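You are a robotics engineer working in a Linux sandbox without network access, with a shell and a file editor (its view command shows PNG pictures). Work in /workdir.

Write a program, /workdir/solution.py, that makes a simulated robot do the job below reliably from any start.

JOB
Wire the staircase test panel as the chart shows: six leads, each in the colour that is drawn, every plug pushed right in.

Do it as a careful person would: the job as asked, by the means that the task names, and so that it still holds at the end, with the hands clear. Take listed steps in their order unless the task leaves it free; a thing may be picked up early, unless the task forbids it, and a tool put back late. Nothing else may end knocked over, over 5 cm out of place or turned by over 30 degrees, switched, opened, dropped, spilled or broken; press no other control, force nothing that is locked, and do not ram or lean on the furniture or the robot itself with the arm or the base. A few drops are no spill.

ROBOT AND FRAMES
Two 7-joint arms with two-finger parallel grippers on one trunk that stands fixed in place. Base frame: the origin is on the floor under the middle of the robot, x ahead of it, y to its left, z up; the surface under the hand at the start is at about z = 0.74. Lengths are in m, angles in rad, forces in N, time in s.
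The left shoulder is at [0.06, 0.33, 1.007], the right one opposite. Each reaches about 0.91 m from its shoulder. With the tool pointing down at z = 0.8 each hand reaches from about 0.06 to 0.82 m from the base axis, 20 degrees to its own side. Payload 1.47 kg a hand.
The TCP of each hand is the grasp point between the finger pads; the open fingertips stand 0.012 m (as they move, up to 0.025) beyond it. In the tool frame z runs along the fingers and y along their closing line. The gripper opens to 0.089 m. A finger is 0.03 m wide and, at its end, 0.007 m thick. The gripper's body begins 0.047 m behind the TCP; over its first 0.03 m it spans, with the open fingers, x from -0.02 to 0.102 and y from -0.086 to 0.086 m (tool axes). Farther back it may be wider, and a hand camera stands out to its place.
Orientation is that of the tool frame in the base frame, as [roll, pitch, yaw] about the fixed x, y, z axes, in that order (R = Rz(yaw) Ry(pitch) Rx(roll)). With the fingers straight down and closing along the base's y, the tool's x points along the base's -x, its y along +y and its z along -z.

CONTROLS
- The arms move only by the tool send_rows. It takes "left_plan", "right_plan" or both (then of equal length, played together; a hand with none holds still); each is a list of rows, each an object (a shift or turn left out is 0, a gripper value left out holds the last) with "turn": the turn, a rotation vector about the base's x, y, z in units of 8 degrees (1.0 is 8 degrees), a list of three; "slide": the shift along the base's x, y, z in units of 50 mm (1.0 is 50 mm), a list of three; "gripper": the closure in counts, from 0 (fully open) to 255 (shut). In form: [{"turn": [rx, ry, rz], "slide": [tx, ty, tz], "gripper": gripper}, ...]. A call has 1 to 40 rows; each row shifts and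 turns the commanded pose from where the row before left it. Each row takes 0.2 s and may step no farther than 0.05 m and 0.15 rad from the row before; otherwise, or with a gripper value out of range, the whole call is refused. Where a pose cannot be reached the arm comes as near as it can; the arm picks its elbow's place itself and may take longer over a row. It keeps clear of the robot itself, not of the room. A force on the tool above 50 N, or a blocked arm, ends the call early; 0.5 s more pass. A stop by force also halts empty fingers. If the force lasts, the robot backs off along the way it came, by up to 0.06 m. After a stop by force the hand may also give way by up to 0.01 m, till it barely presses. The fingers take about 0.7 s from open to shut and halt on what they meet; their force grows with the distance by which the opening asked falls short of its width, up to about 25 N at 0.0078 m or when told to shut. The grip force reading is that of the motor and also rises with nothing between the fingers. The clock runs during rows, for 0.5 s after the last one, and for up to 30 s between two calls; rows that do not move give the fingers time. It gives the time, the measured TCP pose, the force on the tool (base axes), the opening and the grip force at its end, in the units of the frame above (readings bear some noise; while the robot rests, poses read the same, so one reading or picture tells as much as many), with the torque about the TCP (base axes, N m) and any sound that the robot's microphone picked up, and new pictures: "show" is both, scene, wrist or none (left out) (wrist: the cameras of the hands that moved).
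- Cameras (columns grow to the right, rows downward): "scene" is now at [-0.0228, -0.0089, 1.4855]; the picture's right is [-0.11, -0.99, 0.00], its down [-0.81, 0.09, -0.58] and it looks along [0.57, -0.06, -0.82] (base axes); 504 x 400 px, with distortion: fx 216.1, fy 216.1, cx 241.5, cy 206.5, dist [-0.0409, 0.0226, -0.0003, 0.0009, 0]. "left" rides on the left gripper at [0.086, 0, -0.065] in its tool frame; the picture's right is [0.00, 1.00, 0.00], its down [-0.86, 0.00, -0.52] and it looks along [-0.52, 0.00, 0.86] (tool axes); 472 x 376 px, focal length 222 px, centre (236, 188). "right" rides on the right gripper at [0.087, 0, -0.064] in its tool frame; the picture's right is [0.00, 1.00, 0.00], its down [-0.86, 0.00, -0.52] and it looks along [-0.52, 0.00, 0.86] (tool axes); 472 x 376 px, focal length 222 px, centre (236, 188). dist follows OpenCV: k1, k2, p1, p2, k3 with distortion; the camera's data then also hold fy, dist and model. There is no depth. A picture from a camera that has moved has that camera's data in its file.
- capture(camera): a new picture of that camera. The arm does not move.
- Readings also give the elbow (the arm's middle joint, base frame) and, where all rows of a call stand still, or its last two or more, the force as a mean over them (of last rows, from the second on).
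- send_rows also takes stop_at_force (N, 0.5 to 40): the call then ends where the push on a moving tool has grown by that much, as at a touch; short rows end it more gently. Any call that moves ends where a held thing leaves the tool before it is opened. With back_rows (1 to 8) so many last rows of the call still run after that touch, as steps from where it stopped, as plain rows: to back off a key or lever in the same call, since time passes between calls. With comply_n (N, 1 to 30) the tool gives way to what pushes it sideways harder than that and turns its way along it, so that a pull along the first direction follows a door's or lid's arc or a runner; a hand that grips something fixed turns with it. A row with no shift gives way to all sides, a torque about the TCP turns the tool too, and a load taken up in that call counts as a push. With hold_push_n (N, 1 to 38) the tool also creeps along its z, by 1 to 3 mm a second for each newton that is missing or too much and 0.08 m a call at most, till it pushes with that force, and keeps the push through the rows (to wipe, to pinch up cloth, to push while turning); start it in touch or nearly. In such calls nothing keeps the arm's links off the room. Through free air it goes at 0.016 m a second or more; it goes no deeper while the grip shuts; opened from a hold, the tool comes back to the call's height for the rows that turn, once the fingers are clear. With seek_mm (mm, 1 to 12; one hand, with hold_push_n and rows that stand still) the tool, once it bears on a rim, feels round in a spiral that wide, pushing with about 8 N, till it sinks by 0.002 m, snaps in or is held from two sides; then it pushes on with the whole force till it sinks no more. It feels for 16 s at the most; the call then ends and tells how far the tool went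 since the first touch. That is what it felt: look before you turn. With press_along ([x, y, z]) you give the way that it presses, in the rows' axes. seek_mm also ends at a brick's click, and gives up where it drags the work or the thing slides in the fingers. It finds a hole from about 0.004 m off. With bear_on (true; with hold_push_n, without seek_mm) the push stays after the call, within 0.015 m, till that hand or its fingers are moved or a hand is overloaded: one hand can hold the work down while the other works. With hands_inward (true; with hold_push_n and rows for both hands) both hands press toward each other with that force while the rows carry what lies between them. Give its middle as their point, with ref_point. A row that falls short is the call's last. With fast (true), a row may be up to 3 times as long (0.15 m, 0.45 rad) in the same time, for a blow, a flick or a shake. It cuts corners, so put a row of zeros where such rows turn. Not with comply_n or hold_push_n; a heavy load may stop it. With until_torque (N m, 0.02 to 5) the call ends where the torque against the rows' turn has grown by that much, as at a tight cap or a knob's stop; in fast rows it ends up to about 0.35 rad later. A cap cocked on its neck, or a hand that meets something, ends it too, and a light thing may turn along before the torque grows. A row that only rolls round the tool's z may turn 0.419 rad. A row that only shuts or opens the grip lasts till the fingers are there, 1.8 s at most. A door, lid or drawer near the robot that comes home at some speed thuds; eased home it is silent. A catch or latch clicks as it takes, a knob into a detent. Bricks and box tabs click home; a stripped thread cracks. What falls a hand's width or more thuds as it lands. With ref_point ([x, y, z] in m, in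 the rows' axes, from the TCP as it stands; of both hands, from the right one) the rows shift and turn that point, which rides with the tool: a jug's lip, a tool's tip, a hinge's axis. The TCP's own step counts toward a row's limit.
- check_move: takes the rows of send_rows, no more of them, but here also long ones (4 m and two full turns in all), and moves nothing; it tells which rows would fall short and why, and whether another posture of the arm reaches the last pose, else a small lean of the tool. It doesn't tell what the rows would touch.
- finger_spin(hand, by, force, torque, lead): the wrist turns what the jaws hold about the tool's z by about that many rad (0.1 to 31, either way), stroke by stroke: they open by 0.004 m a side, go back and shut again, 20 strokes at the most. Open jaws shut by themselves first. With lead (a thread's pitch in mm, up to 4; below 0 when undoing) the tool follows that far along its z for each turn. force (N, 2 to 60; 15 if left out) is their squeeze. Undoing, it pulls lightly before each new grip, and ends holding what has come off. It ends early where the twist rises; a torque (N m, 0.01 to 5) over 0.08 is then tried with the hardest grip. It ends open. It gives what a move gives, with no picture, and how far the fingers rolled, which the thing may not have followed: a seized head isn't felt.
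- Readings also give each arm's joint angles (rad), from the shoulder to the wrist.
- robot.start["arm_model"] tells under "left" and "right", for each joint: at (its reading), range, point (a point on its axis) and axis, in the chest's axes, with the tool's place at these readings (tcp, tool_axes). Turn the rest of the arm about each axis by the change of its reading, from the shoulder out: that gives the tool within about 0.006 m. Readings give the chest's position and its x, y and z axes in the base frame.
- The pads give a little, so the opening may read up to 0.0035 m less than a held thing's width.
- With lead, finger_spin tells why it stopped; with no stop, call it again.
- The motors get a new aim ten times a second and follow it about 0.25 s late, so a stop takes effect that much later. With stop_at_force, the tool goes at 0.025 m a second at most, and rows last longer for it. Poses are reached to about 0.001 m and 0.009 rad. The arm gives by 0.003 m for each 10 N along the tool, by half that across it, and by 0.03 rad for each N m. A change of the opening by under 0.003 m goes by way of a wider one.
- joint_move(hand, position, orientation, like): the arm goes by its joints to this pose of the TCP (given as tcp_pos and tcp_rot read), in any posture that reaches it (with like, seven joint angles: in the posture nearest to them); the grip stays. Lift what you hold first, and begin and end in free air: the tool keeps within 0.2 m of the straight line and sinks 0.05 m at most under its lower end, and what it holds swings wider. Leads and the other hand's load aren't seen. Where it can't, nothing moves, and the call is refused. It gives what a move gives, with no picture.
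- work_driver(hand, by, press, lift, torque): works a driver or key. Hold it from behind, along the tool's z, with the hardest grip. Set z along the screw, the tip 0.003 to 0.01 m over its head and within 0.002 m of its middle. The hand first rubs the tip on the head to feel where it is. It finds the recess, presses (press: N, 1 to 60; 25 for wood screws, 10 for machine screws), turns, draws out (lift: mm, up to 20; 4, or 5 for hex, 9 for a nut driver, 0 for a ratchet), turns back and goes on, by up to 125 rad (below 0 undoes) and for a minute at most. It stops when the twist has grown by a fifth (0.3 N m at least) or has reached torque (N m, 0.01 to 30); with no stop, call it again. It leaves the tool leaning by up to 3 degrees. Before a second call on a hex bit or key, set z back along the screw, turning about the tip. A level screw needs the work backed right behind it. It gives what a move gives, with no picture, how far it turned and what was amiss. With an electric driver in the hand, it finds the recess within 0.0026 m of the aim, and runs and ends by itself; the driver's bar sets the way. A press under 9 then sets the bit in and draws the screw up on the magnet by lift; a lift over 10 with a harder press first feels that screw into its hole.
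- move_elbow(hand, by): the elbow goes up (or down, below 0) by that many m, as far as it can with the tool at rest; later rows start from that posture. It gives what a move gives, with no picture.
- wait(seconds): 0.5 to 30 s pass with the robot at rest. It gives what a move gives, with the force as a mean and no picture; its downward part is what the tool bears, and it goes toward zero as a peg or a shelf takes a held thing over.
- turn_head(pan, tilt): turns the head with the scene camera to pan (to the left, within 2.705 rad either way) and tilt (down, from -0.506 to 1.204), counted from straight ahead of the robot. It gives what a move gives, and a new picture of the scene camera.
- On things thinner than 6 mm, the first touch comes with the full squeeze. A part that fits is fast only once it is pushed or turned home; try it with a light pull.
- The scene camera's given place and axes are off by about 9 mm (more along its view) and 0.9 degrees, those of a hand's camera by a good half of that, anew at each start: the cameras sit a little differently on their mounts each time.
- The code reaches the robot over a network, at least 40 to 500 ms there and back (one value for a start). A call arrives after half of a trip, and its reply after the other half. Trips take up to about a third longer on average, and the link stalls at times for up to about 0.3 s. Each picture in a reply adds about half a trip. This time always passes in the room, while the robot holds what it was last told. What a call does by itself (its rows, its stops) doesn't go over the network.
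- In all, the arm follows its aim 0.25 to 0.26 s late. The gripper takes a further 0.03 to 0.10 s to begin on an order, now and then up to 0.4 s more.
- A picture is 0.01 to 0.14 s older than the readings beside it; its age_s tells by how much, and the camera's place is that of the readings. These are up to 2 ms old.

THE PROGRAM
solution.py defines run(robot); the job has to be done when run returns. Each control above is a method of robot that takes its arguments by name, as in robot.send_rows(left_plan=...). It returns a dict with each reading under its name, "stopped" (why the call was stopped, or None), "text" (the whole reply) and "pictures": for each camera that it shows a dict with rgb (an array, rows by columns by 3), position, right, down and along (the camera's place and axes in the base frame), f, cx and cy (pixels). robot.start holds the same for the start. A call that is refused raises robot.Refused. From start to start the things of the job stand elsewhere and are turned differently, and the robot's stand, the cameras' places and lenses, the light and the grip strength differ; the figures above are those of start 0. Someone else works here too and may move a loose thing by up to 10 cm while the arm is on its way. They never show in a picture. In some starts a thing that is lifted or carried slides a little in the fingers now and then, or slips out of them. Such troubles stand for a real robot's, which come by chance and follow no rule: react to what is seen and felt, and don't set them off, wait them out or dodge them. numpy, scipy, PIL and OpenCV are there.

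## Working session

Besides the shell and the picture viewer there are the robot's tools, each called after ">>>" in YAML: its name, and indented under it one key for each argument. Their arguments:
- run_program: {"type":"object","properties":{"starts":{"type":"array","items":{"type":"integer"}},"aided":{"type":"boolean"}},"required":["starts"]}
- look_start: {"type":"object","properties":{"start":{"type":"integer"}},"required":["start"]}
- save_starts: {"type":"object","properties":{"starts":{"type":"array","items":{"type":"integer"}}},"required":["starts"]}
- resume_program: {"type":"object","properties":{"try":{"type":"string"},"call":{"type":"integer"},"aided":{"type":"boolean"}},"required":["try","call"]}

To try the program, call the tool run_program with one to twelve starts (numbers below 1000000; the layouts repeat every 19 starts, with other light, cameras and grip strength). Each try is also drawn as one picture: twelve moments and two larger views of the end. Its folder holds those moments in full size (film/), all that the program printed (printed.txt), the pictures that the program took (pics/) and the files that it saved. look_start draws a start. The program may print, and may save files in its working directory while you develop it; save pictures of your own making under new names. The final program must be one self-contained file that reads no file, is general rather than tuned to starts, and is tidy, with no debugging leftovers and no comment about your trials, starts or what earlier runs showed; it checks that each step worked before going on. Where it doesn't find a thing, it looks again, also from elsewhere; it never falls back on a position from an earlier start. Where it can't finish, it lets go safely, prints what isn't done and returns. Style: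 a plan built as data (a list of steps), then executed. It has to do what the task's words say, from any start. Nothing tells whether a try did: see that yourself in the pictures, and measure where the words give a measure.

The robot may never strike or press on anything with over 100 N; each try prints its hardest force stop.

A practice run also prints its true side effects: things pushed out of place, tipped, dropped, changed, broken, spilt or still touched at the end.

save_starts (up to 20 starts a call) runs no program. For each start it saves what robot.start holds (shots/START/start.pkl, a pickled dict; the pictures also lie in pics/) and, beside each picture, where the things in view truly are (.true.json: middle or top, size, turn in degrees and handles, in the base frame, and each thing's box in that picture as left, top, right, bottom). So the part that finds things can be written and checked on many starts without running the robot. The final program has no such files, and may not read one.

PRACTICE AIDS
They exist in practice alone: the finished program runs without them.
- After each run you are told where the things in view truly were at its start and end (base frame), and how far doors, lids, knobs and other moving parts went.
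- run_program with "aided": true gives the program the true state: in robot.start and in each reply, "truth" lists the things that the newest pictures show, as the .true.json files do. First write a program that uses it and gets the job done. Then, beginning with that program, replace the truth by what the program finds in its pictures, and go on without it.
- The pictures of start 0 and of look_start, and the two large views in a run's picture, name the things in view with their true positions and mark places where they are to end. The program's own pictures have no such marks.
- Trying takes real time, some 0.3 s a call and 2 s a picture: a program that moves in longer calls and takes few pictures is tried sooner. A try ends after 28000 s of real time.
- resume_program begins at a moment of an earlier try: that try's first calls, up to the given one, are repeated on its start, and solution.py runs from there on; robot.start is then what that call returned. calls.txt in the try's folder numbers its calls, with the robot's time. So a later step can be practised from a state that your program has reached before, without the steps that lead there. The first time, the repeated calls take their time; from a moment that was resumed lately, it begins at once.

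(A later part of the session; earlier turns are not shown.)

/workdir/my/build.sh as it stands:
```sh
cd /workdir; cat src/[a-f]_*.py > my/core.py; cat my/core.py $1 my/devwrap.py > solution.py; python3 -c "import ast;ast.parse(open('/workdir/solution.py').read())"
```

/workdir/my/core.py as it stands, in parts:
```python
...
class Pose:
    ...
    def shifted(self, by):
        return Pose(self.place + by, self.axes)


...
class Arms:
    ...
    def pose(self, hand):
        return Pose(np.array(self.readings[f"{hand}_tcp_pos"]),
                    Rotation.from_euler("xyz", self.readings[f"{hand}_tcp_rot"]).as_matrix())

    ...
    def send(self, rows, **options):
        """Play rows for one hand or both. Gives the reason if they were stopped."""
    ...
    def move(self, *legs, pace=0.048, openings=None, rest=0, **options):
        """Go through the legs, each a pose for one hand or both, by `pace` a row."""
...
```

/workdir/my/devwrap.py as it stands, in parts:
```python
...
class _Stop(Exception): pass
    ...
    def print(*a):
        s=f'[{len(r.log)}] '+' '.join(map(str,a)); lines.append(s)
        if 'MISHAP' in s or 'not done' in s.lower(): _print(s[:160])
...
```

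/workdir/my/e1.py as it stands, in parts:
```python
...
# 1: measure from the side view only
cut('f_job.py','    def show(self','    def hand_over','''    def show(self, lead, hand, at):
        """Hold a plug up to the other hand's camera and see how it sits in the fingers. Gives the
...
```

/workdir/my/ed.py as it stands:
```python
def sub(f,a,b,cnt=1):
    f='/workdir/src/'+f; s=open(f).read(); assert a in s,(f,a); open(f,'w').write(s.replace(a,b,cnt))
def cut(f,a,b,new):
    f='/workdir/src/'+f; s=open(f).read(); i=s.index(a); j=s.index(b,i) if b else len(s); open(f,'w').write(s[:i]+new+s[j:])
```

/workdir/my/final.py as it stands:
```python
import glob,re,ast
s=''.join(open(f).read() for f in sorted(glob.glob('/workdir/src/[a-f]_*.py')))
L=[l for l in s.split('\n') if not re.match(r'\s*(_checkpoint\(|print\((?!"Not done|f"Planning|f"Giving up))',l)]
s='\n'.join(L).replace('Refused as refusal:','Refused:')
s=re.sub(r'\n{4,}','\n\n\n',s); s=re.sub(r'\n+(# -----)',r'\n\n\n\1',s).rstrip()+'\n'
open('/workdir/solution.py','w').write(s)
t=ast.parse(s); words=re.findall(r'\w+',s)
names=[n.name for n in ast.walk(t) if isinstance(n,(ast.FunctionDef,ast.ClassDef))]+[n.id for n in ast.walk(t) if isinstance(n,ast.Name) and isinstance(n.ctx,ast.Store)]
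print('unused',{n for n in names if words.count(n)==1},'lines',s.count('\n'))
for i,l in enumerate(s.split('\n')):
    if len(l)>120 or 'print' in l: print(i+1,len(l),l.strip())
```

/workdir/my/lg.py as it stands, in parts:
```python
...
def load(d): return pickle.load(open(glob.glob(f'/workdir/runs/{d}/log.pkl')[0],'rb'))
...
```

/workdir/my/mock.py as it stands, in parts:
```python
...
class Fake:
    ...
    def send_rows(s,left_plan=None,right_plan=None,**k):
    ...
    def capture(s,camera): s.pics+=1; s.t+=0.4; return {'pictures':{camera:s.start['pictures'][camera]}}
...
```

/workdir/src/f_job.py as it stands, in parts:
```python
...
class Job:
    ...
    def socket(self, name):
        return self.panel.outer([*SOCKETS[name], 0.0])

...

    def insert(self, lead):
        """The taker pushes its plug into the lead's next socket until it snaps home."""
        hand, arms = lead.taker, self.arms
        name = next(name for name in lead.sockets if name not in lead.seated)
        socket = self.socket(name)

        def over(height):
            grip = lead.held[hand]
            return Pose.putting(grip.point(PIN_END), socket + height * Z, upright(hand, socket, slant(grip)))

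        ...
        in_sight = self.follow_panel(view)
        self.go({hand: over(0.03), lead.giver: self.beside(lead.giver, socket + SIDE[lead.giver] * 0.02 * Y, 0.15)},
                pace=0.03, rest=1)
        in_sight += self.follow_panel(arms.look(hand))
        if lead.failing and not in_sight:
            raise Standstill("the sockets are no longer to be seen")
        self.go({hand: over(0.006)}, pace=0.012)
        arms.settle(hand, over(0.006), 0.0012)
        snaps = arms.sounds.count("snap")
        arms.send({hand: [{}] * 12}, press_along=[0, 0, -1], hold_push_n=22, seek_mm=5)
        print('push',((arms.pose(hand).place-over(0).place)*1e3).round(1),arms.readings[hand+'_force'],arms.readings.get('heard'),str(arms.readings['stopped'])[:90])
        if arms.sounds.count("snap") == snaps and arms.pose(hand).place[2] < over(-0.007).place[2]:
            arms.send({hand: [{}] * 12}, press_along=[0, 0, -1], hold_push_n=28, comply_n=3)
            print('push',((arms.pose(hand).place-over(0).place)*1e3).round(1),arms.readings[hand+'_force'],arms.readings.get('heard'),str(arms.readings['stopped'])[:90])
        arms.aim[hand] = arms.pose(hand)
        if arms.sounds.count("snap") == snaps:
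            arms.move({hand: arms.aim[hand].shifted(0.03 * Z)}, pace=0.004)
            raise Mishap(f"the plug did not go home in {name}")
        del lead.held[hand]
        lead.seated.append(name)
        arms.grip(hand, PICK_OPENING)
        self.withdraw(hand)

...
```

>>> run_program:
  starts: [341563,52631,100702,955893,615984,305677,715451,616006,587184,602861,732901,326646]

```text
start 341563: the program ran to its end; ended at 713 s after 312 calls; force stops 0; side effects: none; picture: runs/025_start341563/film.png
truly, at the start (base frame, m): red test lead middle [0.538, 0.25, 0.754]; red plug middle [0.393, 0.264, 0.758], turned -90.0 degrees; red plug middle [0.448, 0.23, 0.758], turned -90.0 degrees; red test lead middle [0.539, -0.39, 0.754]; red plug middle [0.394, -0.376, 0.758], turned -90.0 degrees; red plug middle [0.449, -0.41, 0.758], turned -90.0 degrees; yellow test lead middle [0.538, 0.118, 0.754]; yellow plug middle [0.393, 0.132, 0.758], turned -90.0 degrees; yellow plug middle [0.448, 0.098, 0.758], turned -90.0 degrees; yellow test lead middle [0.538, -0.454, 0.754]; yellow plug middle [0.394, -0.44, 0.758], turned -90.0 degrees; yellow plug middle [0.449, -0.474, 0.758], turned -90.0 degrees; blue test lead middle [0.538, 0.184, 0.754]; blue plug middle [0.393, 0.198, 0.758], turned -90.0 degrees; blue plug middle [0.448, 0.164, 0.758], turned -90.0 degrees; black test lead middle [0.539, -0.324, 0.754]
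truly, at the end (base frame, m): red test lead middle [0.557, -0.024, 0.841]; red plug middle [0.461, -0.05, 0.804], turned -133.0 degrees; red plug middle [0.511, -0.014, 0.804], turned -90.0 degrees; red test lead middle [0.505, -0.008, 0.875]; red plug middle [0.511, 0.036, 0.804], turned -89.0 degrees; red plug middle [0.446, 0.035, 0.804], turned 45.0 degrees; yellow test lead middle [0.577, -0.172, 0.829]; yellow plug middle [0.511, -0.094, 0.804], turned -140.0 degrees; yellow plug middle [0.512, -0.199, 0.804], turned -89.0 degrees; yellow test lead middle [0.529, -0.17, 0.848]; yellow plug middle [0.461, -0.095, 0.804], turned -90.0 degrees; yellow plug middle [0.462, -0.2, 0.804], turned 29.0 degrees; blue test lead middle [0.503, -0.238, 0.848]; blue plug middle [0.398, -0.245, 0.804], turned -136.0 degrees; blue plug middle [0.462, -0.245, 0.803], turned -90.0 degrees; black test lead middle [0.457, -0.067, 0.873]

start 52631: the program ran to its end; ended at 665 s after 311 calls; force stops 0; side effects: none; picture: runs/025_start52631/film.png
truly, at the start (base frame, m): red test lead middle [0.488, 0.25, 0.754]; red plug middle [0.344, 0.264, 0.758], turned -90.0 degrees; red plug middle [0.399, 0.23, 0.758], turned -90.0 degrees; red test lead middle [0.488, -0.39, 0.754]; red plug middle [0.344, -0.376, 0.758], turned -90.0 degrees; red plug middle [0.399, -0.41, 0.758], turned -90.0 degrees; yellow test lead middle [0.488, 0.117, 0.754]; yellow plug middle [0.344, 0.132, 0.758], turned -90.0 degrees; yellow plug middle [0.399, 0.098, 0.758], turned -90.0 degrees; yellow test lead middle [0.488, -0.455, 0.754]; yellow plug middle [0.344, -0.44, 0.758], turned -90.0 degrees; yellow plug middle [0.399, -0.474, 0.758], turned -90.0 degrees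; blue test lead middle [0.488, 0.183, 0.754]; blue plug middle [0.344, 0.198, 0.758], turned -90.0 degrees; blue plug middle [0.399, 0.164, 0.758], turned -90.0 degrees; black test lead middle [0.489, -0.324, 0.754]
truly, at the end (base frame, m): red test lead middle [0.508, -0.027, 0.839]; red plug middle [0.412, -0.05, 0.804], turned -134.0 degrees; red plug middle [0.462, -0.015, 0.804], turned -90.0 degrees; red test lead middle [0.441, -0.012, 0.866]; red plug middle [0.462, 0.035, 0.804], turned -91.0 degrees; red plug middle [0.397, 0.035, 0.804], turned 46.0 degrees; yellow test lead middle [0.527, -0.172, 0.829]; yellow plug middle [0.462, -0.095, 0.804], turned -136.0 degrees; yellow plug middle [0.462, -0.2, 0.804], turned -90.0 degrees; yellow test lead middle [0.48, -0.173, 0.844]; yellow plug middle [0.412, -0.095, 0.804], turned -91.0 degrees; yellow plug middle [0.412, -0.2, 0.804], turned 0.0 degrees; blue test lead middle [0.452, -0.238, 0.846]; blue plug middle [0.347, -0.245, 0.803], turned -135.0 degrees; blue plug middle [0.412, -0.245, 0.803], turned -91.0 degrees; black test lead middle [0.41, -0.067, 0.868]

start 100702: the program ran to its end; ended at 708 s after 313 calls; force stops 0; side effects: none; picture: runs/025_start100702/film.png
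truly, at the start (base frame, m): red test lead middle [0.638, 0.3, 0.754]; red plug middle [0.493, 0.314, 0.758], turned -90.0 degrees; red plug middle [0.548, 0.28, 0.758], turned -90.0 degrees; red test lead middle [0.639, -0.34, 0.754]; red plug middle [0.494, -0.326, 0.758], turned -90.0 degrees; red plug middle [0.549, -0.36, 0.758], turned -90.0 degrees; yellow test lead middle [0.638, 0.168, 0.754]; yellow plug middle [0.493, 0.182, 0.758], turned -90.0 degrees; yellow plug middle [0.548, 0.148, 0.758], turned -90.0 degrees; yellow test lead middle [0.638, -0.404, 0.754]; yellow plug middle [0.494, -0.39, 0.758], turned -90.0 degrees; yellow plug middle [0.549, -0.424, 0.758], turned -90.0 degrees; blue test lead middle [0.638, 0.234, 0.754]; blue plug middle [0.493, 0.248, 0.758], turned -90.0 degrees; blue plug middle [0.548, 0.214, 0.758], turned -90.0 degrees; black test lead middle [0.639, -0.274, 0.754]
truly, at the end (base frame, m): red test lead middle [0.653, -0.001, 0.834]; red plug middle [0.562, 0.0, 0.804], turned -136.0 degrees; red plug middle [0.612, 0.035, 0.804], turned -135.0 degrees; red test lead middle [0.604, 0.022, 0.86]; red plug middle [0.612, 0.085, 0.803], turned -91.0 degrees; red plug middle [0.547, 0.085, 0.803], turned -2.0 degrees; yellow test lead middle [0.677, -0.125, 0.836]; yellow plug middle [0.612, -0.045, 0.804], turned 179.0 degrees; yellow plug middle [0.612, -0.15, 0.804], turned -90.0 degrees; yellow test lead middle [0.625, -0.109, 0.833]; yellow plug middle [0.562, -0.045, 0.803], turned -91.0 degrees; yellow plug middle [0.562, -0.15, 0.804], turned 74.0 degrees; blue test lead middle [0.601, -0.188, 0.839]; blue plug middle [0.497, -0.195, 0.804], turned -134.0 degrees; blue plug middle [0.562, -0.195, 0.804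], turned -89.0 degrees; black test lead middle [0.565, -0.005, 0.86]

start 955893: the program ran to its end; ended at 658 s after 322 calls; force stops 0; side effects: none; picture: runs/025_start955893/film.png
truly, at the start (base frame, m): red test lead middle [0.538, 0.3, 0.754]; red plug middle [0.393, 0.314, 0.758], turned -90.0 degrees; red plug middle [0.448, 0.28, 0.758], turned -90.0 degrees; red test lead middle [0.539, -0.34, 0.754]; red plug middle [0.394, -0.326, 0.758], turned -90.0 degrees; red plug middle [0.449, -0.36, 0.758], turned -90.0 degrees; yellow test lead middle [0.538, 0.168, 0.754]; yellow plug middle [0.393, 0.182, 0.758], turned -90.0 degrees; yellow plug middle [0.448, 0.148, 0.758], turned -90.0 degrees; yellow test lead middle [0.538, -0.404, 0.754]; yellow plug middle [0.394, -0.39, 0.758], turned -90.0 degrees; yellow plug middle [0.449, -0.424, 0.758], turned -90.0 degrees; blue test lead middle [0.538, 0.234, 0.754]; blue plug middle [0.393, 0.248, 0.758], turned -90.0 degrees; blue plug middle [0.448, 0.214, 0.758], turned -90.0 degrees; black test lead middle [0.539, -0.274, 0.754]
truly, at the end (base frame, m): red test lead middle [0.557, 0.028, 0.84]; red plug middle [0.462, 0.0, 0.804], turned -134.0 degrees; red plug middle [0.512, 0.035, 0.804], turned -91.0 degrees; red test lead middle [0.502, 0.027, 0.869]; red plug middle [0.512, 0.085, 0.804], turned -90.0 degrees; red plug middle [0.447, 0.085, 0.804], turned 0.0 degrees; yellow test lead middle [0.576, -0.123, 0.826]; yellow plug middle [0.512, -0.045, 0.803], turned -136.0 degrees; yellow plug middle [0.512, -0.15, 0.803], turned -91.0 degrees; yellow test lead middle [0.53, -0.122, 0.843]; yellow plug middle [0.462, -0.045, 0.804], turned -91.0 degrees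; yellow plug middle [0.462, -0.15, 0.804], turned 1.0 degrees; blue test lead middle [0.502, -0.187, 0.845]; blue plug middle [0.397, -0.195, 0.804], turned -135.0 degrees; blue plug middle [0.462, -0.195, 0.804], turned -90.0 degrees; black test lead middle [0.46, -0.018, 0.87]

start 615984: the program ran to its end; ended at 606 s after 306 calls; force stops 0; side effects: none; picture: runs/025_start615984/film.png
truly, at the start (base frame, m): red test lead middle [0.588, 0.3, 0.754]; red plug middle [0.443, 0.314, 0.758], turned -90.0 degrees; red plug middle [0.498, 0.28, 0.758], turned -90.0 degrees; red test lead middle [0.589, -0.34, 0.754]; red plug middle [0.444, -0.326, 0.758], turned -90.0 degrees; red plug middle [0.499, -0.36, 0.758], turned -90.0 degrees; yellow test lead middle [0.588, 0.168, 0.754]; yellow plug middle [0.443, 0.182, 0.758], turned -90.0 degrees; yellow plug middle [0.498, 0.148, 0.758], turned -90.0 degrees; yellow test lead middle [0.588, -0.404, 0.754]; yellow plug middle [0.444, -0.39, 0.758], turned -90.0 degrees; yellow plug middle [0.499, -0.424, 0.758], turned -90.0 degrees; blue test lead middle [0.588, 0.234, 0.754]; blue plug middle [0.443, 0.248, 0.758], turned -90.0 degrees; blue plug middle [0.498, 0.214, 0.758], turned -90.0 degrees; black test lead middle [0.589, -0.274, 0.754]
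truly, at the end (base frame, m): red test lead middle [0.608, 0.026, 0.838]; red plug middle [0.512, 0.0, 0.804], turned -135.0 degrees; red plug middle [0.562, 0.035, 0.804], turned -90.0 degrees; red test lead middle [0.552, 0.037, 0.872]; red plug middle [0.562, 0.085, 0.803], turned -89.0 degrees; red plug middle [0.497, 0.085, 0.804], turned 40.0 degrees; yellow test lead middle [0.627, -0.124, 0.828]; yellow plug middle [0.562, -0.045, 0.804], turned -135.0 degrees; yellow plug middle [0.562, -0.15, 0.803], turned -90.0 degrees; yellow test lead middle [0.578, -0.112, 0.83]; yellow plug middle [0.512, -0.045, 0.803], turned -90.0 degrees; yellow plug middle [0.512, -0.15, 0.804], turned 29.0 degrees; blue test lead middle [0.551, -0.182, 0.854]; blue plug middle [0.447, -0.195, 0.804], turned -136.0 degrees; blue plug middle [0.512, -0.195, 0.804], turned -90.0 degrees; black test lead middle [0.509, -0.017, 0.874]

start 305677: the program ran to its end; ended at 610 s after 314 calls; force stops 0; side effects: none; picture: runs/025_start305677/film.png
truly, at the start (base frame, m): red test lead middle [0.538, 0.25, 0.754]; red plug middle [0.393, 0.264, 0.758], turned -90.0 degrees; red plug middle [0.448, 0.23, 0.758], turned -90.0 degrees; red test lead middle [0.539, -0.39, 0.754]; red plug middle [0.394, -0.376, 0.758], turned -90.0 degrees; red plug middle [0.449, -0.41, 0.758], turned -90.0 degrees; yellow test lead middle [0.538, 0.118, 0.754]; yellow plug middle [0.393, 0.132, 0.758], turned -90.0 degrees; yellow plug middle [0.448, 0.098, 0.758], turned -90.0 degrees; yellow test lead middle [0.538, -0.454, 0.754]; yellow plug middle [0.394, -0.44, 0.758], turned -90.0 degrees; yellow plug middle [0.449, -0.474, 0.758], turned -90.0 degrees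; blue test lead middle [0.538, 0.184, 0.754]; blue plug middle [0.393, 0.198, 0.758], turned -90.0 degrees; blue plug middle [0.448, 0.164, 0.758], turned -90.0 degrees; black test lead middle [0.539, -0.324, 0.754]
truly, at the end (base frame, m): red test lead middle [0.558, -0.026, 0.844]; red plug middle [0.462, -0.05, 0.804], turned -162.0 degrees; red plug middle [0.512, -0.015, 0.804], turned -90.0 degrees; red test lead middle [0.504, -0.01, 0.874]; red plug middle [0.512, 0.035, 0.803], turned -90.0 degrees; red plug middle [0.447, 0.035, 0.804], turned 45.0 degrees; yellow test lead middle [0.578, -0.173, 0.83]; yellow plug middle [0.512, -0.095, 0.804], turned -140.0 degrees; yellow plug middle [0.512, -0.2, 0.804], turned -88.0 degrees; yellow test lead middle [0.53, -0.168, 0.856]; yellow plug middle [0.462, -0.095, 0.803], turned -90.0 degrees; yellow plug middle [0.462, -0.2, 0.804], turned 28.0 degrees; blue test lead middle [0.499, -0.24, 0.831]; blue plug middle [0.397, -0.245, 0.804], turned -178.0 degrees; blue plug middle [0.462, -0.245, 0.804], turned -89.0 degrees; black test lead middle [0.459, -0.067, 0.873]

start 715451: the program ran to its end; ended at 644 s after 306 calls; force stops 0; side effects: none; picture: runs/025_start715451/film.png
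truly, at the start (base frame, m): red test lead middle [0.488, 0.25, 0.754]; red plug middle [0.343, 0.264, 0.758], turned -90.0 degrees; red plug middle [0.398, 0.23, 0.758], turned -90.0 degrees; red test lead middle [0.489, -0.39, 0.754]; red plug middle [0.344, -0.376, 0.758], turned -90.0 degrees; red plug middle [0.399, -0.41, 0.758], turned -90.0 degrees; yellow test lead middle [0.488, 0.118, 0.754]; yellow plug middle [0.343, 0.132, 0.758], turned -90.0 degrees; yellow plug middle [0.398, 0.098, 0.758], turned -90.0 degrees; yellow test lead middle [0.488, -0.454, 0.754]; yellow plug middle [0.344, -0.44, 0.758], turned -90.0 degrees; yellow plug middle [0.399, -0.474, 0.758], turned -90.0 degrees; blue test lead middle [0.488, 0.183, 0.754]; blue plug middle [0.343, 0.198, 0.758], turned -90.0 degrees; blue plug middle [0.398, 0.164, 0.758], turned -90.0 degrees; black test lead middle [0.489, -0.324, 0.754]
truly, at the end (base frame, m): red test lead middle [0.508, -0.031, 0.842]; red plug middle [0.412, -0.05, 0.804], turned -176.0 degrees; red plug middle [0.462, -0.015, 0.804], turned -91.0 degrees; red test lead middle [0.454, -0.029, 0.861]; red plug middle [0.462, 0.035, 0.803], turned -90.0 degrees; red plug middle [0.397, 0.035, 0.804], turned -7.0 degrees; yellow test lead middle [0.527, -0.172, 0.827]; yellow plug middle [0.462, -0.095, 0.804], turned -138.0 degrees; yellow plug middle [0.462, -0.2, 0.804], turned -91.0 degrees; yellow test lead middle [0.48, -0.171, 0.843]; yellow plug middle [0.412, -0.095, 0.804], turned -90.0 degrees; yellow plug middle [0.412, -0.2, 0.804], turned -1.0 degrees; blue test lead middle [0.452, -0.241, 0.845]; blue plug middle [0.348, -0.245, 0.804], turned -134.0 degrees; blue plug middle [0.412, -0.245, 0.805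], turned -90.0 degrees; black test lead middle [0.415, -0.056, 0.861]

start 616006: the program ran to its end; ended at 616 s after 313 calls; force stops 0; side effects: none; picture: runs/025_start616006/film.png
truly, at the start (base frame, m): red test lead middle [0.638, 0.3, 0.754]; red plug middle [0.493, 0.314, 0.758], turned -90.0 degrees; red plug middle [0.548, 0.28, 0.758], turned -90.0 degrees; red test lead middle [0.639, -0.34, 0.754]; red plug middle [0.494, -0.326, 0.758], turned -90.0 degrees; red plug middle [0.549, -0.36, 0.758], turned -90.0 degrees; yellow test lead middle [0.638, 0.168, 0.754]; yellow plug middle [0.493, 0.182, 0.758], turned -90.0 degrees; yellow plug middle [0.548, 0.148, 0.758], turned -90.0 degrees; yellow test lead middle [0.638, -0.404, 0.754]; yellow plug middle [0.494, -0.39, 0.758], turned -90.0 degrees; yellow plug middle [0.549, -0.424, 0.758], turned -90.0 degrees; blue test lead middle [0.638, 0.234, 0.754]; blue plug middle [0.493, 0.248, 0.758], turned -90.0 degrees; blue plug middle [0.548, 0.214, 0.758], turned -90.0 degrees; black test lead middle [0.639, -0.274, 0.754]
truly, at the end (base frame, m): red test lead middle [0.652, -0.001, 0.833]; red plug middle [0.562, 0.0, 0.804], turned -134.0 degrees; red plug middle [0.612, 0.035, 0.804], turned -135.0 degrees; red test lead middle [0.61, 0.036, 0.881]; red plug middle [0.612, 0.085, 0.804], turned -88.0 degrees; red plug middle [0.547, 0.085, 0.804], turned -4.0 degrees; yellow test lead middle [0.678, -0.124, 0.833]; yellow plug middle [0.612, -0.045, 0.804], turned -135.0 degrees; yellow plug middle [0.612, -0.15, 0.804], turned -89.0 degrees; yellow test lead middle [0.625, -0.11, 0.831]; yellow plug middle [0.562, -0.045, 0.804], turned -90.0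 degrees; yellow plug middle [0.562, -0.15, 0.804], turned 73.0 degrees; blue test lead middle [0.601, -0.187, 0.836]; blue plug middle [0.497, -0.195, 0.804], turned -135.0 degrees; blue plug middle [0.562, -0.195, 0.803], turned -89.0 degrees; black test lead middle [0.563, -0.018, 0.854]

start 587184: the program ran to its end; ended at 586 s after 305 calls; force stops 0; side effects: none; picture: runs/025_start587184/film.png
truly, at the start (base frame, m): red test lead middle [0.538, 0.3, 0.754]; red plug middle [0.393, 0.314, 0.758], turned -90.0 degrees; red plug middle [0.448, 0.28, 0.758], turned -90.0 degrees; red test lead middle [0.539, -0.34, 0.754]; red plug middle [0.394, -0.326, 0.758], turned -90.0 degrees; red plug middle [0.449, -0.36, 0.758], turned -90.0 degrees; yellow test lead middle [0.538, 0.168, 0.754]; yellow plug middle [0.393, 0.182, 0.758], turned -90.0 degrees; yellow plug middle [0.448, 0.148, 0.758], turned -90.0 degrees; yellow test lead middle [0.538, -0.404, 0.754]; yellow plug middle [0.394, -0.39, 0.758], turned -90.0 degrees; yellow plug middle [0.449, -0.424, 0.758], turned -90.0 degrees; blue test lead middle [0.538, 0.234, 0.754]; blue plug middle [0.393, 0.248, 0.758], turned -90.0 degrees; blue plug middle [0.448, 0.214, 0.758], turned -90.0 degrees; black test lead middle [0.539, -0.274, 0.754]
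truly, at the end (base frame, m): red test lead middle [0.558, 0.027, 0.84]; red plug middle [0.462, 0.0, 0.804], turned -134.0 degrees; red plug middle [0.512, 0.035, 0.803], turned -90.0 degrees; red test lead middle [0.513, 0.029, 0.861]; red plug middle [0.512, 0.085, 0.804], turned -89.0 degrees; red plug middle [0.447, 0.085, 0.804], turned -14.0 degrees; yellow test lead middle [0.577, -0.121, 0.829]; yellow plug middle [0.512, -0.045, 0.803], turned -149.0 degrees; yellow plug middle [0.512, -0.15, 0.804], turned -91.0 degrees; yellow test lead middle [0.53, -0.121, 0.844]; yellow plug middle [0.462, -0.045, 0.804], turned -90.0 degrees; yellow plug middle [0.462, -0.15, 0.803], turned -3.0 degrees; blue test lead middle [0.502, -0.187, 0.847]; blue plug middle [0.397, -0.195, 0.803], turned -136.0 degrees; blue plug middle [0.462, -0.195, 0.803], turned -88.0 degrees; black test lead middle [0.463, -0.018, 0.857]

start 602861: the program ran to its end; ended at 584 s after 317 calls; force stops 0; side effects: none; picture: runs/025_start602861/film.png
truly, at the start (base frame, m): red test lead middle [0.638, 0.3, 0.754]; red plug middle [0.494, 0.314, 0.758], turned -90.0 degrees; red plug middle [0.549, 0.28, 0.758], turned -90.0 degrees; red test lead middle [0.638, -0.34, 0.754]; red plug middle [0.494, -0.326, 0.758], turned -90.0 degrees; red plug middle [0.549, -0.36, 0.758], turned -90.0 degrees; yellow test lead middle [0.638, 0.167, 0.754]; yellow plug middle [0.494, 0.182, 0.758], turned -90.0 degrees; yellow plug middle [0.549, 0.148, 0.758], turned -90.0 degrees; yellow test lead middle [0.638, -0.405, 0.754]; yellow plug middle [0.494, -0.39, 0.758], turned -90.0 degrees; yellow plug middle [0.549, -0.424, 0.758], turned -90.0 degrees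; blue test lead middle [0.638, 0.233, 0.754]; blue plug middle [0.494, 0.248, 0.758], turned -90.0 degrees; blue plug middle [0.549, 0.214, 0.758], turned -90.0 degrees; black test lead middle [0.639, -0.274, 0.754]
truly, at the end (base frame, m): red test lead middle [0.653, 0.0, 0.832]; red plug middle [0.562, 0.0, 0.803], turned -137.0 degrees; red plug middle [0.612, 0.035, 0.803], turned -134.0 degrees; red test lead middle [0.602, 0.022, 0.861]; red plug middle [0.612, 0.085, 0.804], turned -90.0 degrees; red plug middle [0.547, 0.085, 0.804], turned -1.0 degrees; yellow test lead middle [0.678, -0.125, 0.833]; yellow plug middle [0.612, -0.045, 0.804], turned -140.0 degrees; yellow plug middle [0.612, -0.15, 0.804], turned -90.0 degrees; yellow test lead middle [0.625, -0.11, 0.831]; yellow plug middle [0.562, -0.045, 0.804], turned -89.0 degrees; yellow plug middle [0.562, -0.15, 0.803], turned 73.0 degrees; blue test lead middle [0.601, -0.184, 0.841]; blue plug middle [0.497, -0.195, 0.804], turned -136.0 degrees; blue plug middle [0.562, -0.195, 0.804], turned -90.0 degrees; black test lead middle [0.565, -0.006, 0.86]

start 732901: the program ran to its end; ended at 669 s after 304 calls; force stops 0; side effects: none; picture: runs/025_start732901/film.png
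truly, at the start (base frame, m): red test lead middle [0.588, 0.3, 0.754]; red plug middle [0.443, 0.314, 0.758], turned -90.0 degrees; red plug middle [0.498, 0.28, 0.758], turned -90.0 degrees; red test lead middle [0.589, -0.34, 0.754]; red plug middle [0.444, -0.326, 0.758], turned -90.0 degrees; red plug middle [0.499, -0.36, 0.758], turned -90.0 degrees; yellow test lead middle [0.588, 0.168, 0.754]; yellow plug middle [0.443, 0.182, 0.758], turned -90.0 degrees; yellow plug middle [0.498, 0.148, 0.758], turned -90.0 degrees; yellow test lead middle [0.588, -0.404, 0.754]; yellow plug middle [0.444, -0.39, 0.758], turned -90.0 degrees; yellow plug middle [0.499, -0.424, 0.758], turned -90.0 degrees; blue test lead middle [0.588, 0.234, 0.754]; blue plug middle [0.443, 0.248, 0.758], turned -90.0 degrees; blue plug middle [0.498, 0.214, 0.758], turned -90.0 degrees; black test lead middle [0.589, -0.274, 0.754]
truly, at the end (base frame, m): red test lead middle [0.608, 0.026, 0.839]; red plug middle [0.512, 0.0, 0.803], turned -136.0 degrees; red plug middle [0.562, 0.035, 0.804], turned -90.0 degrees; red test lead middle [0.559, 0.033, 0.871]; red plug middle [0.562, 0.085, 0.804], turned -90.0 degrees; red plug middle [0.497, 0.085, 0.804], turned 40.0 degrees; yellow test lead middle [0.627, -0.123, 0.828]; yellow plug middle [0.562, -0.045, 0.804], turned -136.0 degrees; yellow plug middle [0.562, -0.15, 0.804], turned -91.0 degrees; yellow test lead middle [0.58, -0.117, 0.856]; yellow plug middle [0.512, -0.045, 0.804], turned -91.0 degrees; yellow plug middle [0.512, -0.15, 0.803], turned 29.0 degrees; blue test lead middle [0.552, -0.187, 0.855]; blue plug middle [0.447, -0.195, 0.804], turned -134.0 degrees; blue plug middle [0.512, -0.195, 0.803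], turned -91.0 degrees; black test lead middle [0.51, -0.018, 0.868]

start 326646: the program ran to its end; ended at 629 s after 318 calls; force stops 0; side effects: none; picture: runs/025_start326646/film.png
truly, at the start (base frame, m): red test lead middle [0.588, 0.3, 0.754]; red plug middle [0.443, 0.314, 0.758], turned -90.0 degrees; red plug middle [0.498, 0.28, 0.758], turned -90.0 degrees; red test lead middle [0.589, -0.34, 0.754]; red plug middle [0.444, -0.326, 0.758], turned -90.0 degrees; red plug middle [0.499, -0.36, 0.758], turned -90.0 degrees; yellow test lead middle [0.588, 0.168, 0.754]; yellow plug middle [0.443, 0.182, 0.758], turned -90.0 degrees; yellow plug middle [0.498, 0.148, 0.758], turned -90.0 degrees; yellow test lead middle [0.588, -0.404, 0.754]; yellow plug middle [0.444, -0.39, 0.758], turned -90.0 degrees; yellow plug middle [0.499, -0.424, 0.758], turned -90.0 degrees; blue test lead middle [0.588, 0.234, 0.754]; blue plug middle [0.443, 0.248, 0.758], turned -90.0 degrees; blue plug middle [0.498, 0.214, 0.758], turned -90.0 degrees; black test lead middle [0.589, -0.274, 0.754]
truly, at the end (base frame, m): red test lead middle [0.607, 0.026, 0.843]; red plug middle [0.511, 0.0, 0.804], turned -134.0 degrees; red plug middle [0.561, 0.036, 0.804], turned -90.0 degrees; red test lead middle [0.558, 0.055, 0.875]; red plug middle [0.561, 0.086, 0.804], turned -89.0 degrees; red plug middle [0.496, 0.085, 0.804], turned 43.0 degrees; yellow test lead middle [0.628, -0.124, 0.833]; yellow plug middle [0.561, -0.044, 0.804], turned -136.0 degrees; yellow plug middle [0.562, -0.149, 0.803], turned -91.0 degrees; yellow test lead middle [0.578, -0.111, 0.83]; yellow plug middle [0.511, -0.045, 0.804], turned -90.0 degrees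; yellow plug middle [0.512, -0.15, 0.804], turned 29.0 degrees; blue test lead middle [0.55, -0.185, 0.838]; blue plug middle [0.447, -0.195, 0.804], turned -133.0 degrees; blue plug middle [0.512, -0.195, 0.804], turned -90.0 degrees; black test lead middle [0.513, -0.017, 0.854]
Planning anew after insert (the red lead from FUSE IN to L): the plug did not go home in L
```

```bash
cd /workdir && cat > my/t41.py <<'E'
import glob,sys
for f in sorted(glob.glob(f'/workdir/runs/{sys.argv[1]}*/calls.txt')):
    C=[l.split() for l in open(f) if l[0].isdigit()]
    t=[float(c[1]) for c in C]; n=[c[3] for c in C]
    out=[]
    caps=[i for i,x in enumerate(n) if x=='capture']
    k=0
    for a,b,c in zip(caps,caps[1:],caps[2:]):
        if b-a==2 and t[a]>50 and t[b]-t[a]<4.5 and c-b>3:
            k+=1; d=[(int(C[i][0]),round(t[i]-t[i-1],1)) for i in range(b+2,c) if t[i]-t[i-1]>2.0]
            if len(d)<2 or d[0][1]<4.5 or not 6.6<d[1][1]<7.7: out.append((k,d))
    print(f.split('/')[3],out)
E
python my/t41.py 025; sed -n 262,306p runs/025_start715451/calls.txt | tr '\n' '|'; python - <<'E'
import pickle,glob,re,collections,numpy as np
C=collections.defaultdict(list)
for f in sorted(glob.glob('/workdir/runs/021*/log.pkl')+glob.glob('/workdir/runs/017*/log.pkl')+glob.glob('/workdir/runs/016*/log.pkl')):
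    start,log=pickle.load(open(f,'rb')); prev=start
    for n,k,rep,st in log:
        if n=='capture': continue
        if 'hold_push_n' in k:
            h='left' if 'left_plan' in k else 'right'
            C[(k['hold_push_n'],re.sub(r'[-\d.]+','#',str(rep['stopped'])),rep.get('heard'))].append((rep['time_s']-prev['time_s'],1e3*(prev[h+'_tcp_pos'][2]-rep[h+'_tcp_pos'][2]),rep[h+'_force'][2]))
            last=rep
        prev=rep
print()
for k,v in C.items(): print(len(v),k,np.min(v,0).round(1),np.median(v,0).round(1),np.max(v,0).round(1))
print(last.keys())
E
```

```text
025_start100702 [(11, [(289, 3.8), (291, 7.0)])]
025_start305677 [(8, [(212, 3.7), (213, 3.0), (215, 6.9), (216, 2.9)]), (12, [(306, 3.5), (308, 6.8), (310, 6.0)])]
025_start326646 [(8, [(206, 3.6), (207, 3.0), (208, 2.2), (211, 2.2), (212, 2.5)])]
025_start341563 [(12, [(303, 3.5), (305, 7.1), (306, 2.2), (307, 6.2)])]
025_start52631 [(5, [(141, 3.4), (143, 7.1)]), (8, [(206, 3.9), (208, 7.0), (209, 2.4)])]
025_start587184 [(10, [(251, 3.3), (253, 6.8), (254, 2.8)])]
025_start602861 [(1, [(54, 3.9), (56, 6.8)]), (6, [(171, 3.4), (173, 6.8), (174, 2.7)]), (9, [(249, 4.0), (251, 6.8)]), (10, [(264, 7.5), (266, 6.6), (267, 2.9)])]
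025_start615984 []
025_start616006 [(7, [(195, 3.5), (197, 6.9), (198, 2.3)]), (8, [(211, 4.7), (213, 4.4), (215, 10.8), (216, 2.5)])]
025_start715451 [(5, [(145, 3.6), (147, 6.9)]), (10, [(251, 3.3), (252, 3.1), (254, 7.6), (255, 2.9)])]
025_start732901 []
025_start955893 [(5, [(152, 3.3), (154, 6.9)]), (8, [(215, 5.1), (217, 4.7), (219, 10.7), (220, 2.7)])]
262 542.4 s joint_move|263 542.6 s capture|264 546.0 s send_rows|265 547.5 s send_rows|266 548.8 s send_rows|267 550.1 s send_rows|268 551.2 s send_rows|269 555.0 s send_rows|270 555.1 s capture|271 558.4 s send_rows|272 559.9 s send_rows|273 562.0 s send_rows|274 563.1 s send_rows|275 568.4 s send_rows|276 570.8 s send_rows|277 571.0 s capture|278 573.7 s send_rows|279 573.9 s capture|280 575.1 s send_rows|281 585.1 s send_rows|282 586.2 s send_rows|283 593.1 s send_rows|284 594.8 s send_rows|285 595.0 s capture|286 598.3 s send_rows|287 599.9 s send_rows|288 601.2 s send_rows|289 602.5 s send_rows|290 603.8 s send_rows|291 607.4 s send_rows|292 609.4 s joint_move|293 609.5 s capture|294 611.4 s send_rows|295 611.6 s capture|296 613.6 s send_rows|297 614.5 s send_rows|298 619.5 s send_rows|299 620.5 s send_rows|300 627.5 s send_rows|301 629.6 s send_rows|302 635.7 s send_rows|303 635.9 s capture|304 636.2 s capture|305 638.0 s send_rows|306 643.5 s send_rows|
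90 (22, 'stopped in row # (right hand): it sank and bears again, or is held from two sides; the commanded pose is now the measured one', 'snap') [ 3.4 20.7 -0.5] [ 4.9 22.2  0.5] [14.4 24.1  2.3]
81 (22, 'stopped in row # (left hand): it sank and bears again, or is held from two sides; the commanded pose is now the measured one', 'snap') [ 3.5 20.2 -1.2] [ 5.  21.9  0.4] [16.2 23.4  2.4]
7 (22, 'None', None) [17.5 10.5  5.8] [18.4 21.   8.1] [19.2 30.2 11.8]
6 (28, 'None', None) [ 2.9  0.1 26. ] [ 3.   0.2 26.8] [ 3.1 20.2 28.5]
8 (22, 'stopped in row # (left hand): it sank and bears again, or is held from two sides; the commanded pose is now the measured one', None) [ 3.2 15.3 -0.2] [ 3.9 16.9  1.1] [ 6.6 17.9  2.3]
9 (28, 'None', 'snap') [ 2.9  2.6 24.7] [ 3.1  5.  26.9] [ 3.2 10.3 28.4]
dict_keys(['stopped', 'text', 'time_s', 'left_tcp_pos', 'left_tcp_rot', 'left_force', 'left_mean force', 'left_wrist_torque', 'left_grip_width', 'left_gripper_force', 'left_joint angles', 'left_elbow', 'right_tcp_pos', 'right_tcp_rot', 'right_force', 'right_mean force', 'right_wrist_torque', 'right_grip_width', 'right_gripper_force', 'right_joint angles', 'right_elbow', "right joints allow a turn about the tool's z of", 'the right tool went since the first touch', 'chest position', 'chest axes', 'head pan, tilt', 'heard', 'stops so far', 'stopped in row 12 (right hand)', 'truth', 'pictures'])
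```

```bash
cd /workdir && cat > solution.py <<'E'
def blue(robot):
    t = robot.capture(camera="right")["truth"]
    return [x for x in t if 'blue plug' in str(x)]
def run(robot):
    print([l for l in robot.start["text"].split('\n') if l.startswith(('right_tcp','right_force','right_wrist','the right','heard','stopped'))])
    print(blue(robot))
    r = robot.send_rows(right_plan=[{}] * 12, press_along=[0, 0, -1], hold_push_n=22, comply_n=3)
    print({k: r[k] for k in r if k in ('right_tcp_pos','right_force','heard','stopped')})
    print(blue(robot))
E
```

```text
(no output)
```

>>> resume_program:
  try: "025_start715451"
  call: 281
  aided: true

```text
start 715451: the program ran to its end; ended at 589 s after 3 calls; force stops 0; side effects: blue lead a is still touched; blue lead b is still touched; picture: runs/026_start715451/film.png
truly, at the start (base frame, m): red test lead middle [0.488, 0.25, 0.754]; red plug middle [0.343, 0.264, 0.758], turned -90.0 degrees; red plug middle [0.398, 0.23, 0.758], turned -90.0 degrees; red test lead middle [0.489, -0.39, 0.754]; red plug middle [0.344, -0.376, 0.758], turned -90.0 degrees; red plug middle [0.399, -0.41, 0.758], turned -90.0 degrees; yellow test lead middle [0.488, 0.118, 0.754]; yellow plug middle [0.343, 0.132, 0.758], turned -90.0 degrees; yellow plug middle [0.398, 0.098, 0.758], turned -90.0 degrees; yellow test lead middle [0.488, -0.454, 0.754]; yellow plug middle [0.344, -0.44, 0.758], turned -90.0 degrees; yellow plug middle [0.399, -0.474, 0.758], turned -90.0 degrees; blue test lead middle [0.488, 0.183, 0.754]; blue plug middle [0.343, 0.198, 0.758], turned -90.0 degrees; blue plug middle [0.398, 0.164, 0.758], turned -90.0 degrees; black test lead middle [0.489, -0.324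, 0.754]
truly, at the end (base frame, m): red test lead middle [0.508, -0.031, 0.842]; red plug middle [0.412, -0.05, 0.804], turned -176.0 degrees; red plug middle [0.462, -0.015, 0.804], turned -91.0 degrees; red test lead middle [0.454, -0.028, 0.861]; yellow test lead middle [0.527, -0.172, 0.827]; yellow plug middle [0.462, -0.095, 0.804], turned -138.0 degrees; yellow plug middle [0.462, -0.2, 0.803], turned -91.0 degrees; yellow test lead middle [0.481, -0.171, 0.843]; yellow plug middle [0.412, -0.2, 0.804], turned -1.0 degrees; blue test lead middle [0.5, -0.182, 0.876]; blue plug middle [0.449, -0.087, 0.947], turned -123.0 degrees; blue plug middle [0.412, -0.244, 0.804], turned -90.0 degrees; black test lead middle [0.415, -0.056, 0.861]; black plug middle [0.347, -0.135, 0.804], turned -44.0 degrees; staircase test panel middle [0.417, -0.105, 0.777], turned -90.0 degrees; brown kit board middle [0.447, -0.105, 0.759], turned -90.0 degrees
['right_tcp_pos: [0.4111, -0.2428, 0.8309]', 'right_tcp_rot: [3.098, -0.03, -0.002]', 'right_force: [1.6, -0.2, -2.7]', 'right_wrist_torque: [0.1, 0.0, -0.03]', 'the right tool went since the first touch: [-0.0001, 0.0021, -0.0057]', 'heard: snap', 'stopped in row 12 (right hand): it sank and bears again, or is held from two sides; the commanded pose is now the measured one']
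[{'name': 'blue plug', 'centre': [0.45, -0.087, 0.947], 'size': [0.012, 0.012, 0.057], 'yaw': -123.0, 'tilt': 75, 'foot_top_z': [0.932, 0.961]}, {'name': 'blue plug', 'centre': [0.412, -0.244, 0.805], 'size': [0.012, 0.012, 0.057], 'yaw': -90.0, 'tilt': 3, 'foot_top_z': [0.776, 0.833]}]
{'stopped': None, 'right_tcp_pos': [0.4117, -0.2428, 0.8297], 'right_force': [-2.7, -1.5, 22.3]}
[{'name': 'blue plug', 'centre': [0.449, -0.087, 0.947], 'size': [0.012, 0.012, 0.057], 'yaw': -123.0, 'tilt': 75, 'foot_top_z': [0.932, 0.962]}, {'name': 'blue plug', 'centre': [0.412, -0.244, 0.804], 'size': [0.012, 0.012, 0.057], 'yaw': -90.0, 'tilt': 2, 'foot_top_z': [0.775, 0.832]}]
```

```bash
cd /workdir && cp my/final_v3.py solution.py
```

```text
(no output)
```

```bash
cd /workdir && cat > solution.py <<'E'
def blue(robot):
    t = robot.capture(camera="right")["truth"]
    print([(x['centre'],x['tilt'],x['foot_top_z']) for x in t if x['name']=='blue plug' and x['centre'][2]<0.85])
def do(robot, rows, **k):
    r = robot.send_rows(right_plan=rows, **k)
    print({k: r[k] for k in r if k in ('right_tcp_pos','right_tcp_rot','right_force','heard','stopped')})
    blue(robot)
def run(robot):
    do(robot, [{}] * 8, press_along=[0, 0, -1], hold_push_n=20, comply_n=3)
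    do(robot, [{'gripper': 192}])
    do(robot, [{'slide': [-0.1, 0, 0.14]}] * 6)
E
```

```text
(no output)
```

>>> resume_program:
  try: "025_start715451"
  call: 281
  aided: true

```text
start 715451: the program ran to its end; ended at 592 s after 6 calls; force stops 0; side effects: blue lead a is still touched; picture: runs/027_start715451/film.png
truly, at the start (base frame, m): red test lead middle [0.488, 0.25, 0.754]; red plug middle [0.343, 0.264, 0.758], turned -90.0 degrees; red plug middle [0.398, 0.23, 0.758], turned -90.0 degrees; red test lead middle [0.489, -0.39, 0.754]; red plug middle [0.344, -0.376, 0.758], turned -90.0 degrees; red plug middle [0.399, -0.41, 0.758], turned -90.0 degrees; yellow test lead middle [0.488, 0.118, 0.754]; yellow plug middle [0.343, 0.132, 0.758], turned -90.0 degrees; yellow plug middle [0.398, 0.098, 0.758], turned -90.0 degrees; yellow test lead middle [0.488, -0.454, 0.754]; yellow plug middle [0.344, -0.44, 0.758], turned -90.0 degrees; yellow plug middle [0.399, -0.474, 0.758], turned -90.0 degrees; blue test lead middle [0.488, 0.183, 0.754]; blue plug middle [0.343, 0.198, 0.758], turned -90.0 degrees; blue plug middle [0.398, 0.164, 0.758], turned -90.0 degrees; black test lead middle [0.489, -0.324, 0.754]
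truly, at the end (base frame, m): red test lead middle [0.508, -0.031, 0.842]; red plug middle [0.412, -0.05, 0.804], turned -176.0 degrees; red plug middle [0.462, -0.015, 0.804], turned -91.0 degrees; red test lead middle [0.454, -0.028, 0.861]; red plug middle [0.397, 0.035, 0.804], turned -7.0 degrees; yellow test lead middle [0.527, -0.172, 0.827]; yellow plug middle [0.462, -0.095, 0.804], turned -138.0 degrees; yellow plug middle [0.462, -0.2, 0.804], turned -91.0 degrees; yellow test lead middle [0.48, -0.171, 0.843]; yellow plug middle [0.412, -0.095, 0.804], turned -90.0 degrees; yellow plug middle [0.412, -0.2, 0.804], turned -1.0 degrees; blue test lead middle [0.5, -0.183, 0.876]; blue plug middle [0.45, -0.087, 0.947], turned -123.0 degrees; blue plug middle [0.412, -0.245, 0.804], turned -90.0 degrees; black test lead middle [0.415, -0.056, 0.861]; black plug middle [0.347, 0.035, 0.804], turned -90.0 degrees
{'stopped': None, 'right_tcp_pos': [0.4118, -0.243, 0.8299], 'right_tcp_rot': [3.101, -0.033, -0.003], 'right_force': [-3.7, -0.5, 21.0]}
[([0.412, -0.244, 0.804], 2, [0.775, 0.832])]
{'stopped': None, 'right_tcp_pos': [0.4118, -0.2431, 0.83], 'right_tcp_rot': [3.103, -0.033, -0.003], 'right_force': [0.5, 0.3, -0.1]}
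[([0.412, -0.245, 0.804], 1, [0.775, 0.832])]
{'stopped': None, 'right_tcp_pos': [0.3761, -0.2438, 0.8601], 'right_tcp_rot': [3.096, -0.024, -0.003], 'right_force': [0.1, 0.4, 0.1]}
[([0.412, -0.245, 0.804], 1, [0.775, 0.832])]
```

```bash
cd /workdir/my && python - <<'E'
from ed import *
f='f_job.py'
cut(f,'        snaps = arms.sounds.count("snap")\n','            arms.move({hand: arms.aim[hand].shifted(0.03 * Z)}, pace=0.004)','''        if not self.push_home(hand, over(-0.007)):
''')
sub(f,'''    def insert(self, lead):
        """The taker pushes its plug into the lead's next socket until it snaps home."""''','''    def push_home(self, hand, entered):
        """Feel a held plug into the socket under it and, once the hand is below the pose `entered`,
        press it right in. Gives whether it snapped home."""
        arms, before = self.arms, self.arms.sounds.count("snap")

        def press(rows, force, **options):
            arms.send({hand: [{}] * rows}, press_along=[0, 0, -1], hold_push_n=force, **options)
            print('push',((arms.pose(hand).place-entered.place)*1e3).round(1),arms.readings[hand+'_force'],arms.readings.get('heard'),str(arms.readings['stopped'])[:90])
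            arms.aim[hand] = arms.pose(hand)
            return arms.sounds.count("snap") > before

        if press(12, 22, seek_mm=5):
            return press(8, 20, comply_n=3)
        return arms.pose(hand).place[2] < entered.place[2] and press(12, 28, comply_n=3)

    def insert(self, lead):
        """The taker puts its plug into the lead's next socket."""''')
E
cd /workdir; grep -n "def push_home" -A55 src/f_job.py; export OMP_NUM_THREADS=1 OPENBLAS_NUM_THREADS=1; sh my/build.sh; cd my; timeout 300 python fuzz.py 20; cd ..; python my/final.py && cp solution.py my/final_v4.py && python -c "
import random
random.seed(8)
want=[0,1,2,3,4,5,6,7,11,13,9,18]; out=[]
for w in want:
    while True:
        s=random.randrange(2000,1000000)
        if s%19==w: out.append(s); break
print(out)"
```

```text
513:    def push_home(self, hand, entered):
514-        """Feel a held plug into the socket under it and, once the hand is below the pose `entered`,
515-        press it right in. Gives whether it snapped home."""
516-        arms, before = self.arms, self.arms.sounds.count("snap")
517-
518-        def press(rows, force, **options):
519-            arms.send({hand: [{}] * rows}, press_along=[0, 0, -1], hold_push_n=force, **options)
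520-            print('push',((arms.pose(hand).place-entered.place)*1e3).round(1),arms.readings[hand+'_force'],arms.readings.get('heard'),str(arms.readings['stopped'])[:90])
521-            arms.aim[hand] = arms.pose(hand)
522-            return arms.sounds.count("snap") > before
523-
524-        if press(12, 22, seek_mm=5):
525-            return press(8, 20, comply_n=3)
526-        return arms.pose(hand).place[2] < entered.place[2] and press(12, 28, comply_n=3)
527-
528-    def insert(self, lead):
529-        """The taker puts its plug into the lead's next socket."""
530-        hand, arms = lead.taker, self.arms
531-        name = next(name for name in lead.sockets if name not in lead.seated)
532-        socket = self.socket(name)
533-
534-        def over(height):
535-            grip = lead.held[hand]
536-            return Pose.putting(grip.point(PIN_END), socket + height * Z, upright(hand, socket, slant(grip)))
537-
538-        if lead.giver in lead.held:
539-            self.carry(lead, socket)
540-        view, seen = self.show(lead, hand, socket + 0.12 * Z)
541-        if lead.failing and not (seen and abs(slant(lead.held[hand])) < 25):
542-            self.set_down(lead, hand)
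543-            raise Mishap("the plug sits badly in the fingers")
544-        in_sight = self.follow_panel(view)
545-        self.go({hand: over(0.03), lead.giver: self.beside(lead.giver, socket + SIDE[lead.giver] * 0.02 * Y, 0.15)},
546-                pace=0.03, rest=1)
547-        in_sight += self.follow_panel(arms.look(hand))
548-        if lead.failing and not in_sight:
549-            raise Standstill("the sockets are no longer to be seen")
550-        self.go({hand: over(0.006)}, pace=0.012)
551-        arms.settle(hand, over(0.006), 0.0012)
552-        if not self.push_home(hand, over(-0.007)):
553-            arms.move({hand: arms.aim[hand].shifted(0.03 * Z)}, pace=0.004)
554-            raise Mishap(f"the plug did not go home in {name}")
555-        del lead.held[hand]
556-        lead.seated.append(name)
557-        arms.grip(hand, PICK_OPENING)
558-        self.withdraw(hand)
559-
560-    def unplug(self, lead):
561-        """Draw a plug out again: by the taker to seat it anew, or by the giver to put the lead back."""
562-        hand, name = (lead.taker, min(lead.proud)) if PROUD in lead.state else (lead.giver, lead.seated[0])
563-        arms, plug = self.arms, lead.proud.get(name, self.seated(name))
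564-        axes = turn(Z, SIDE[hand] * 25 * (lead.failing.count("unplug") % 2)) @ upright(hand, plug.centre, slant(ALONG))
565-        grasp = Pose.putting(ALONG.centre, plug.centre, axes)
566-        self.travel({hand: grasp.shifted(0.08 * Z - 0.02 * axes[:, 0]),
567-                     OTHER[hand]: self.beside(OTHER[hand], plug.centre, 0.15)}, openings={hand: PASS_OPENING})
568-        self.go({hand: grasp.shifted(0.02 * Z - 0.02 * axes[:, 0])}, {hand: grasp}, stop_at_force=6)
(0.003, 'ok', False, np.True_) 5
(0.01, 'ok', False, np.True_) 6
(0.03, 'ok', False, np.True_) 4
(0.1, 'undone', False, np.True_) 5
Counter({'pick': 491, 'hand_over': 319, 'insert': 284, 'put_back': 47, 'gather': 32, 'inspect': 30, 'find_panel': 22, 'calibrate': 22, 'unplug': 22, 'read_chart': 20, 'find_leads': 20})
unused {'run'} lines 1356
1034 46 whose print looks like black cable."""
1280 62 print(f"Planning anew after {step}: {mishap}")
1353 37 print(f"Giving up: {reason}")
1356 32 print("Not done:", item)
[204497, 261460, 33765, 62874, 683282, 677184, 159454, 556403, 361904, 269148, 697385, 798265]
```

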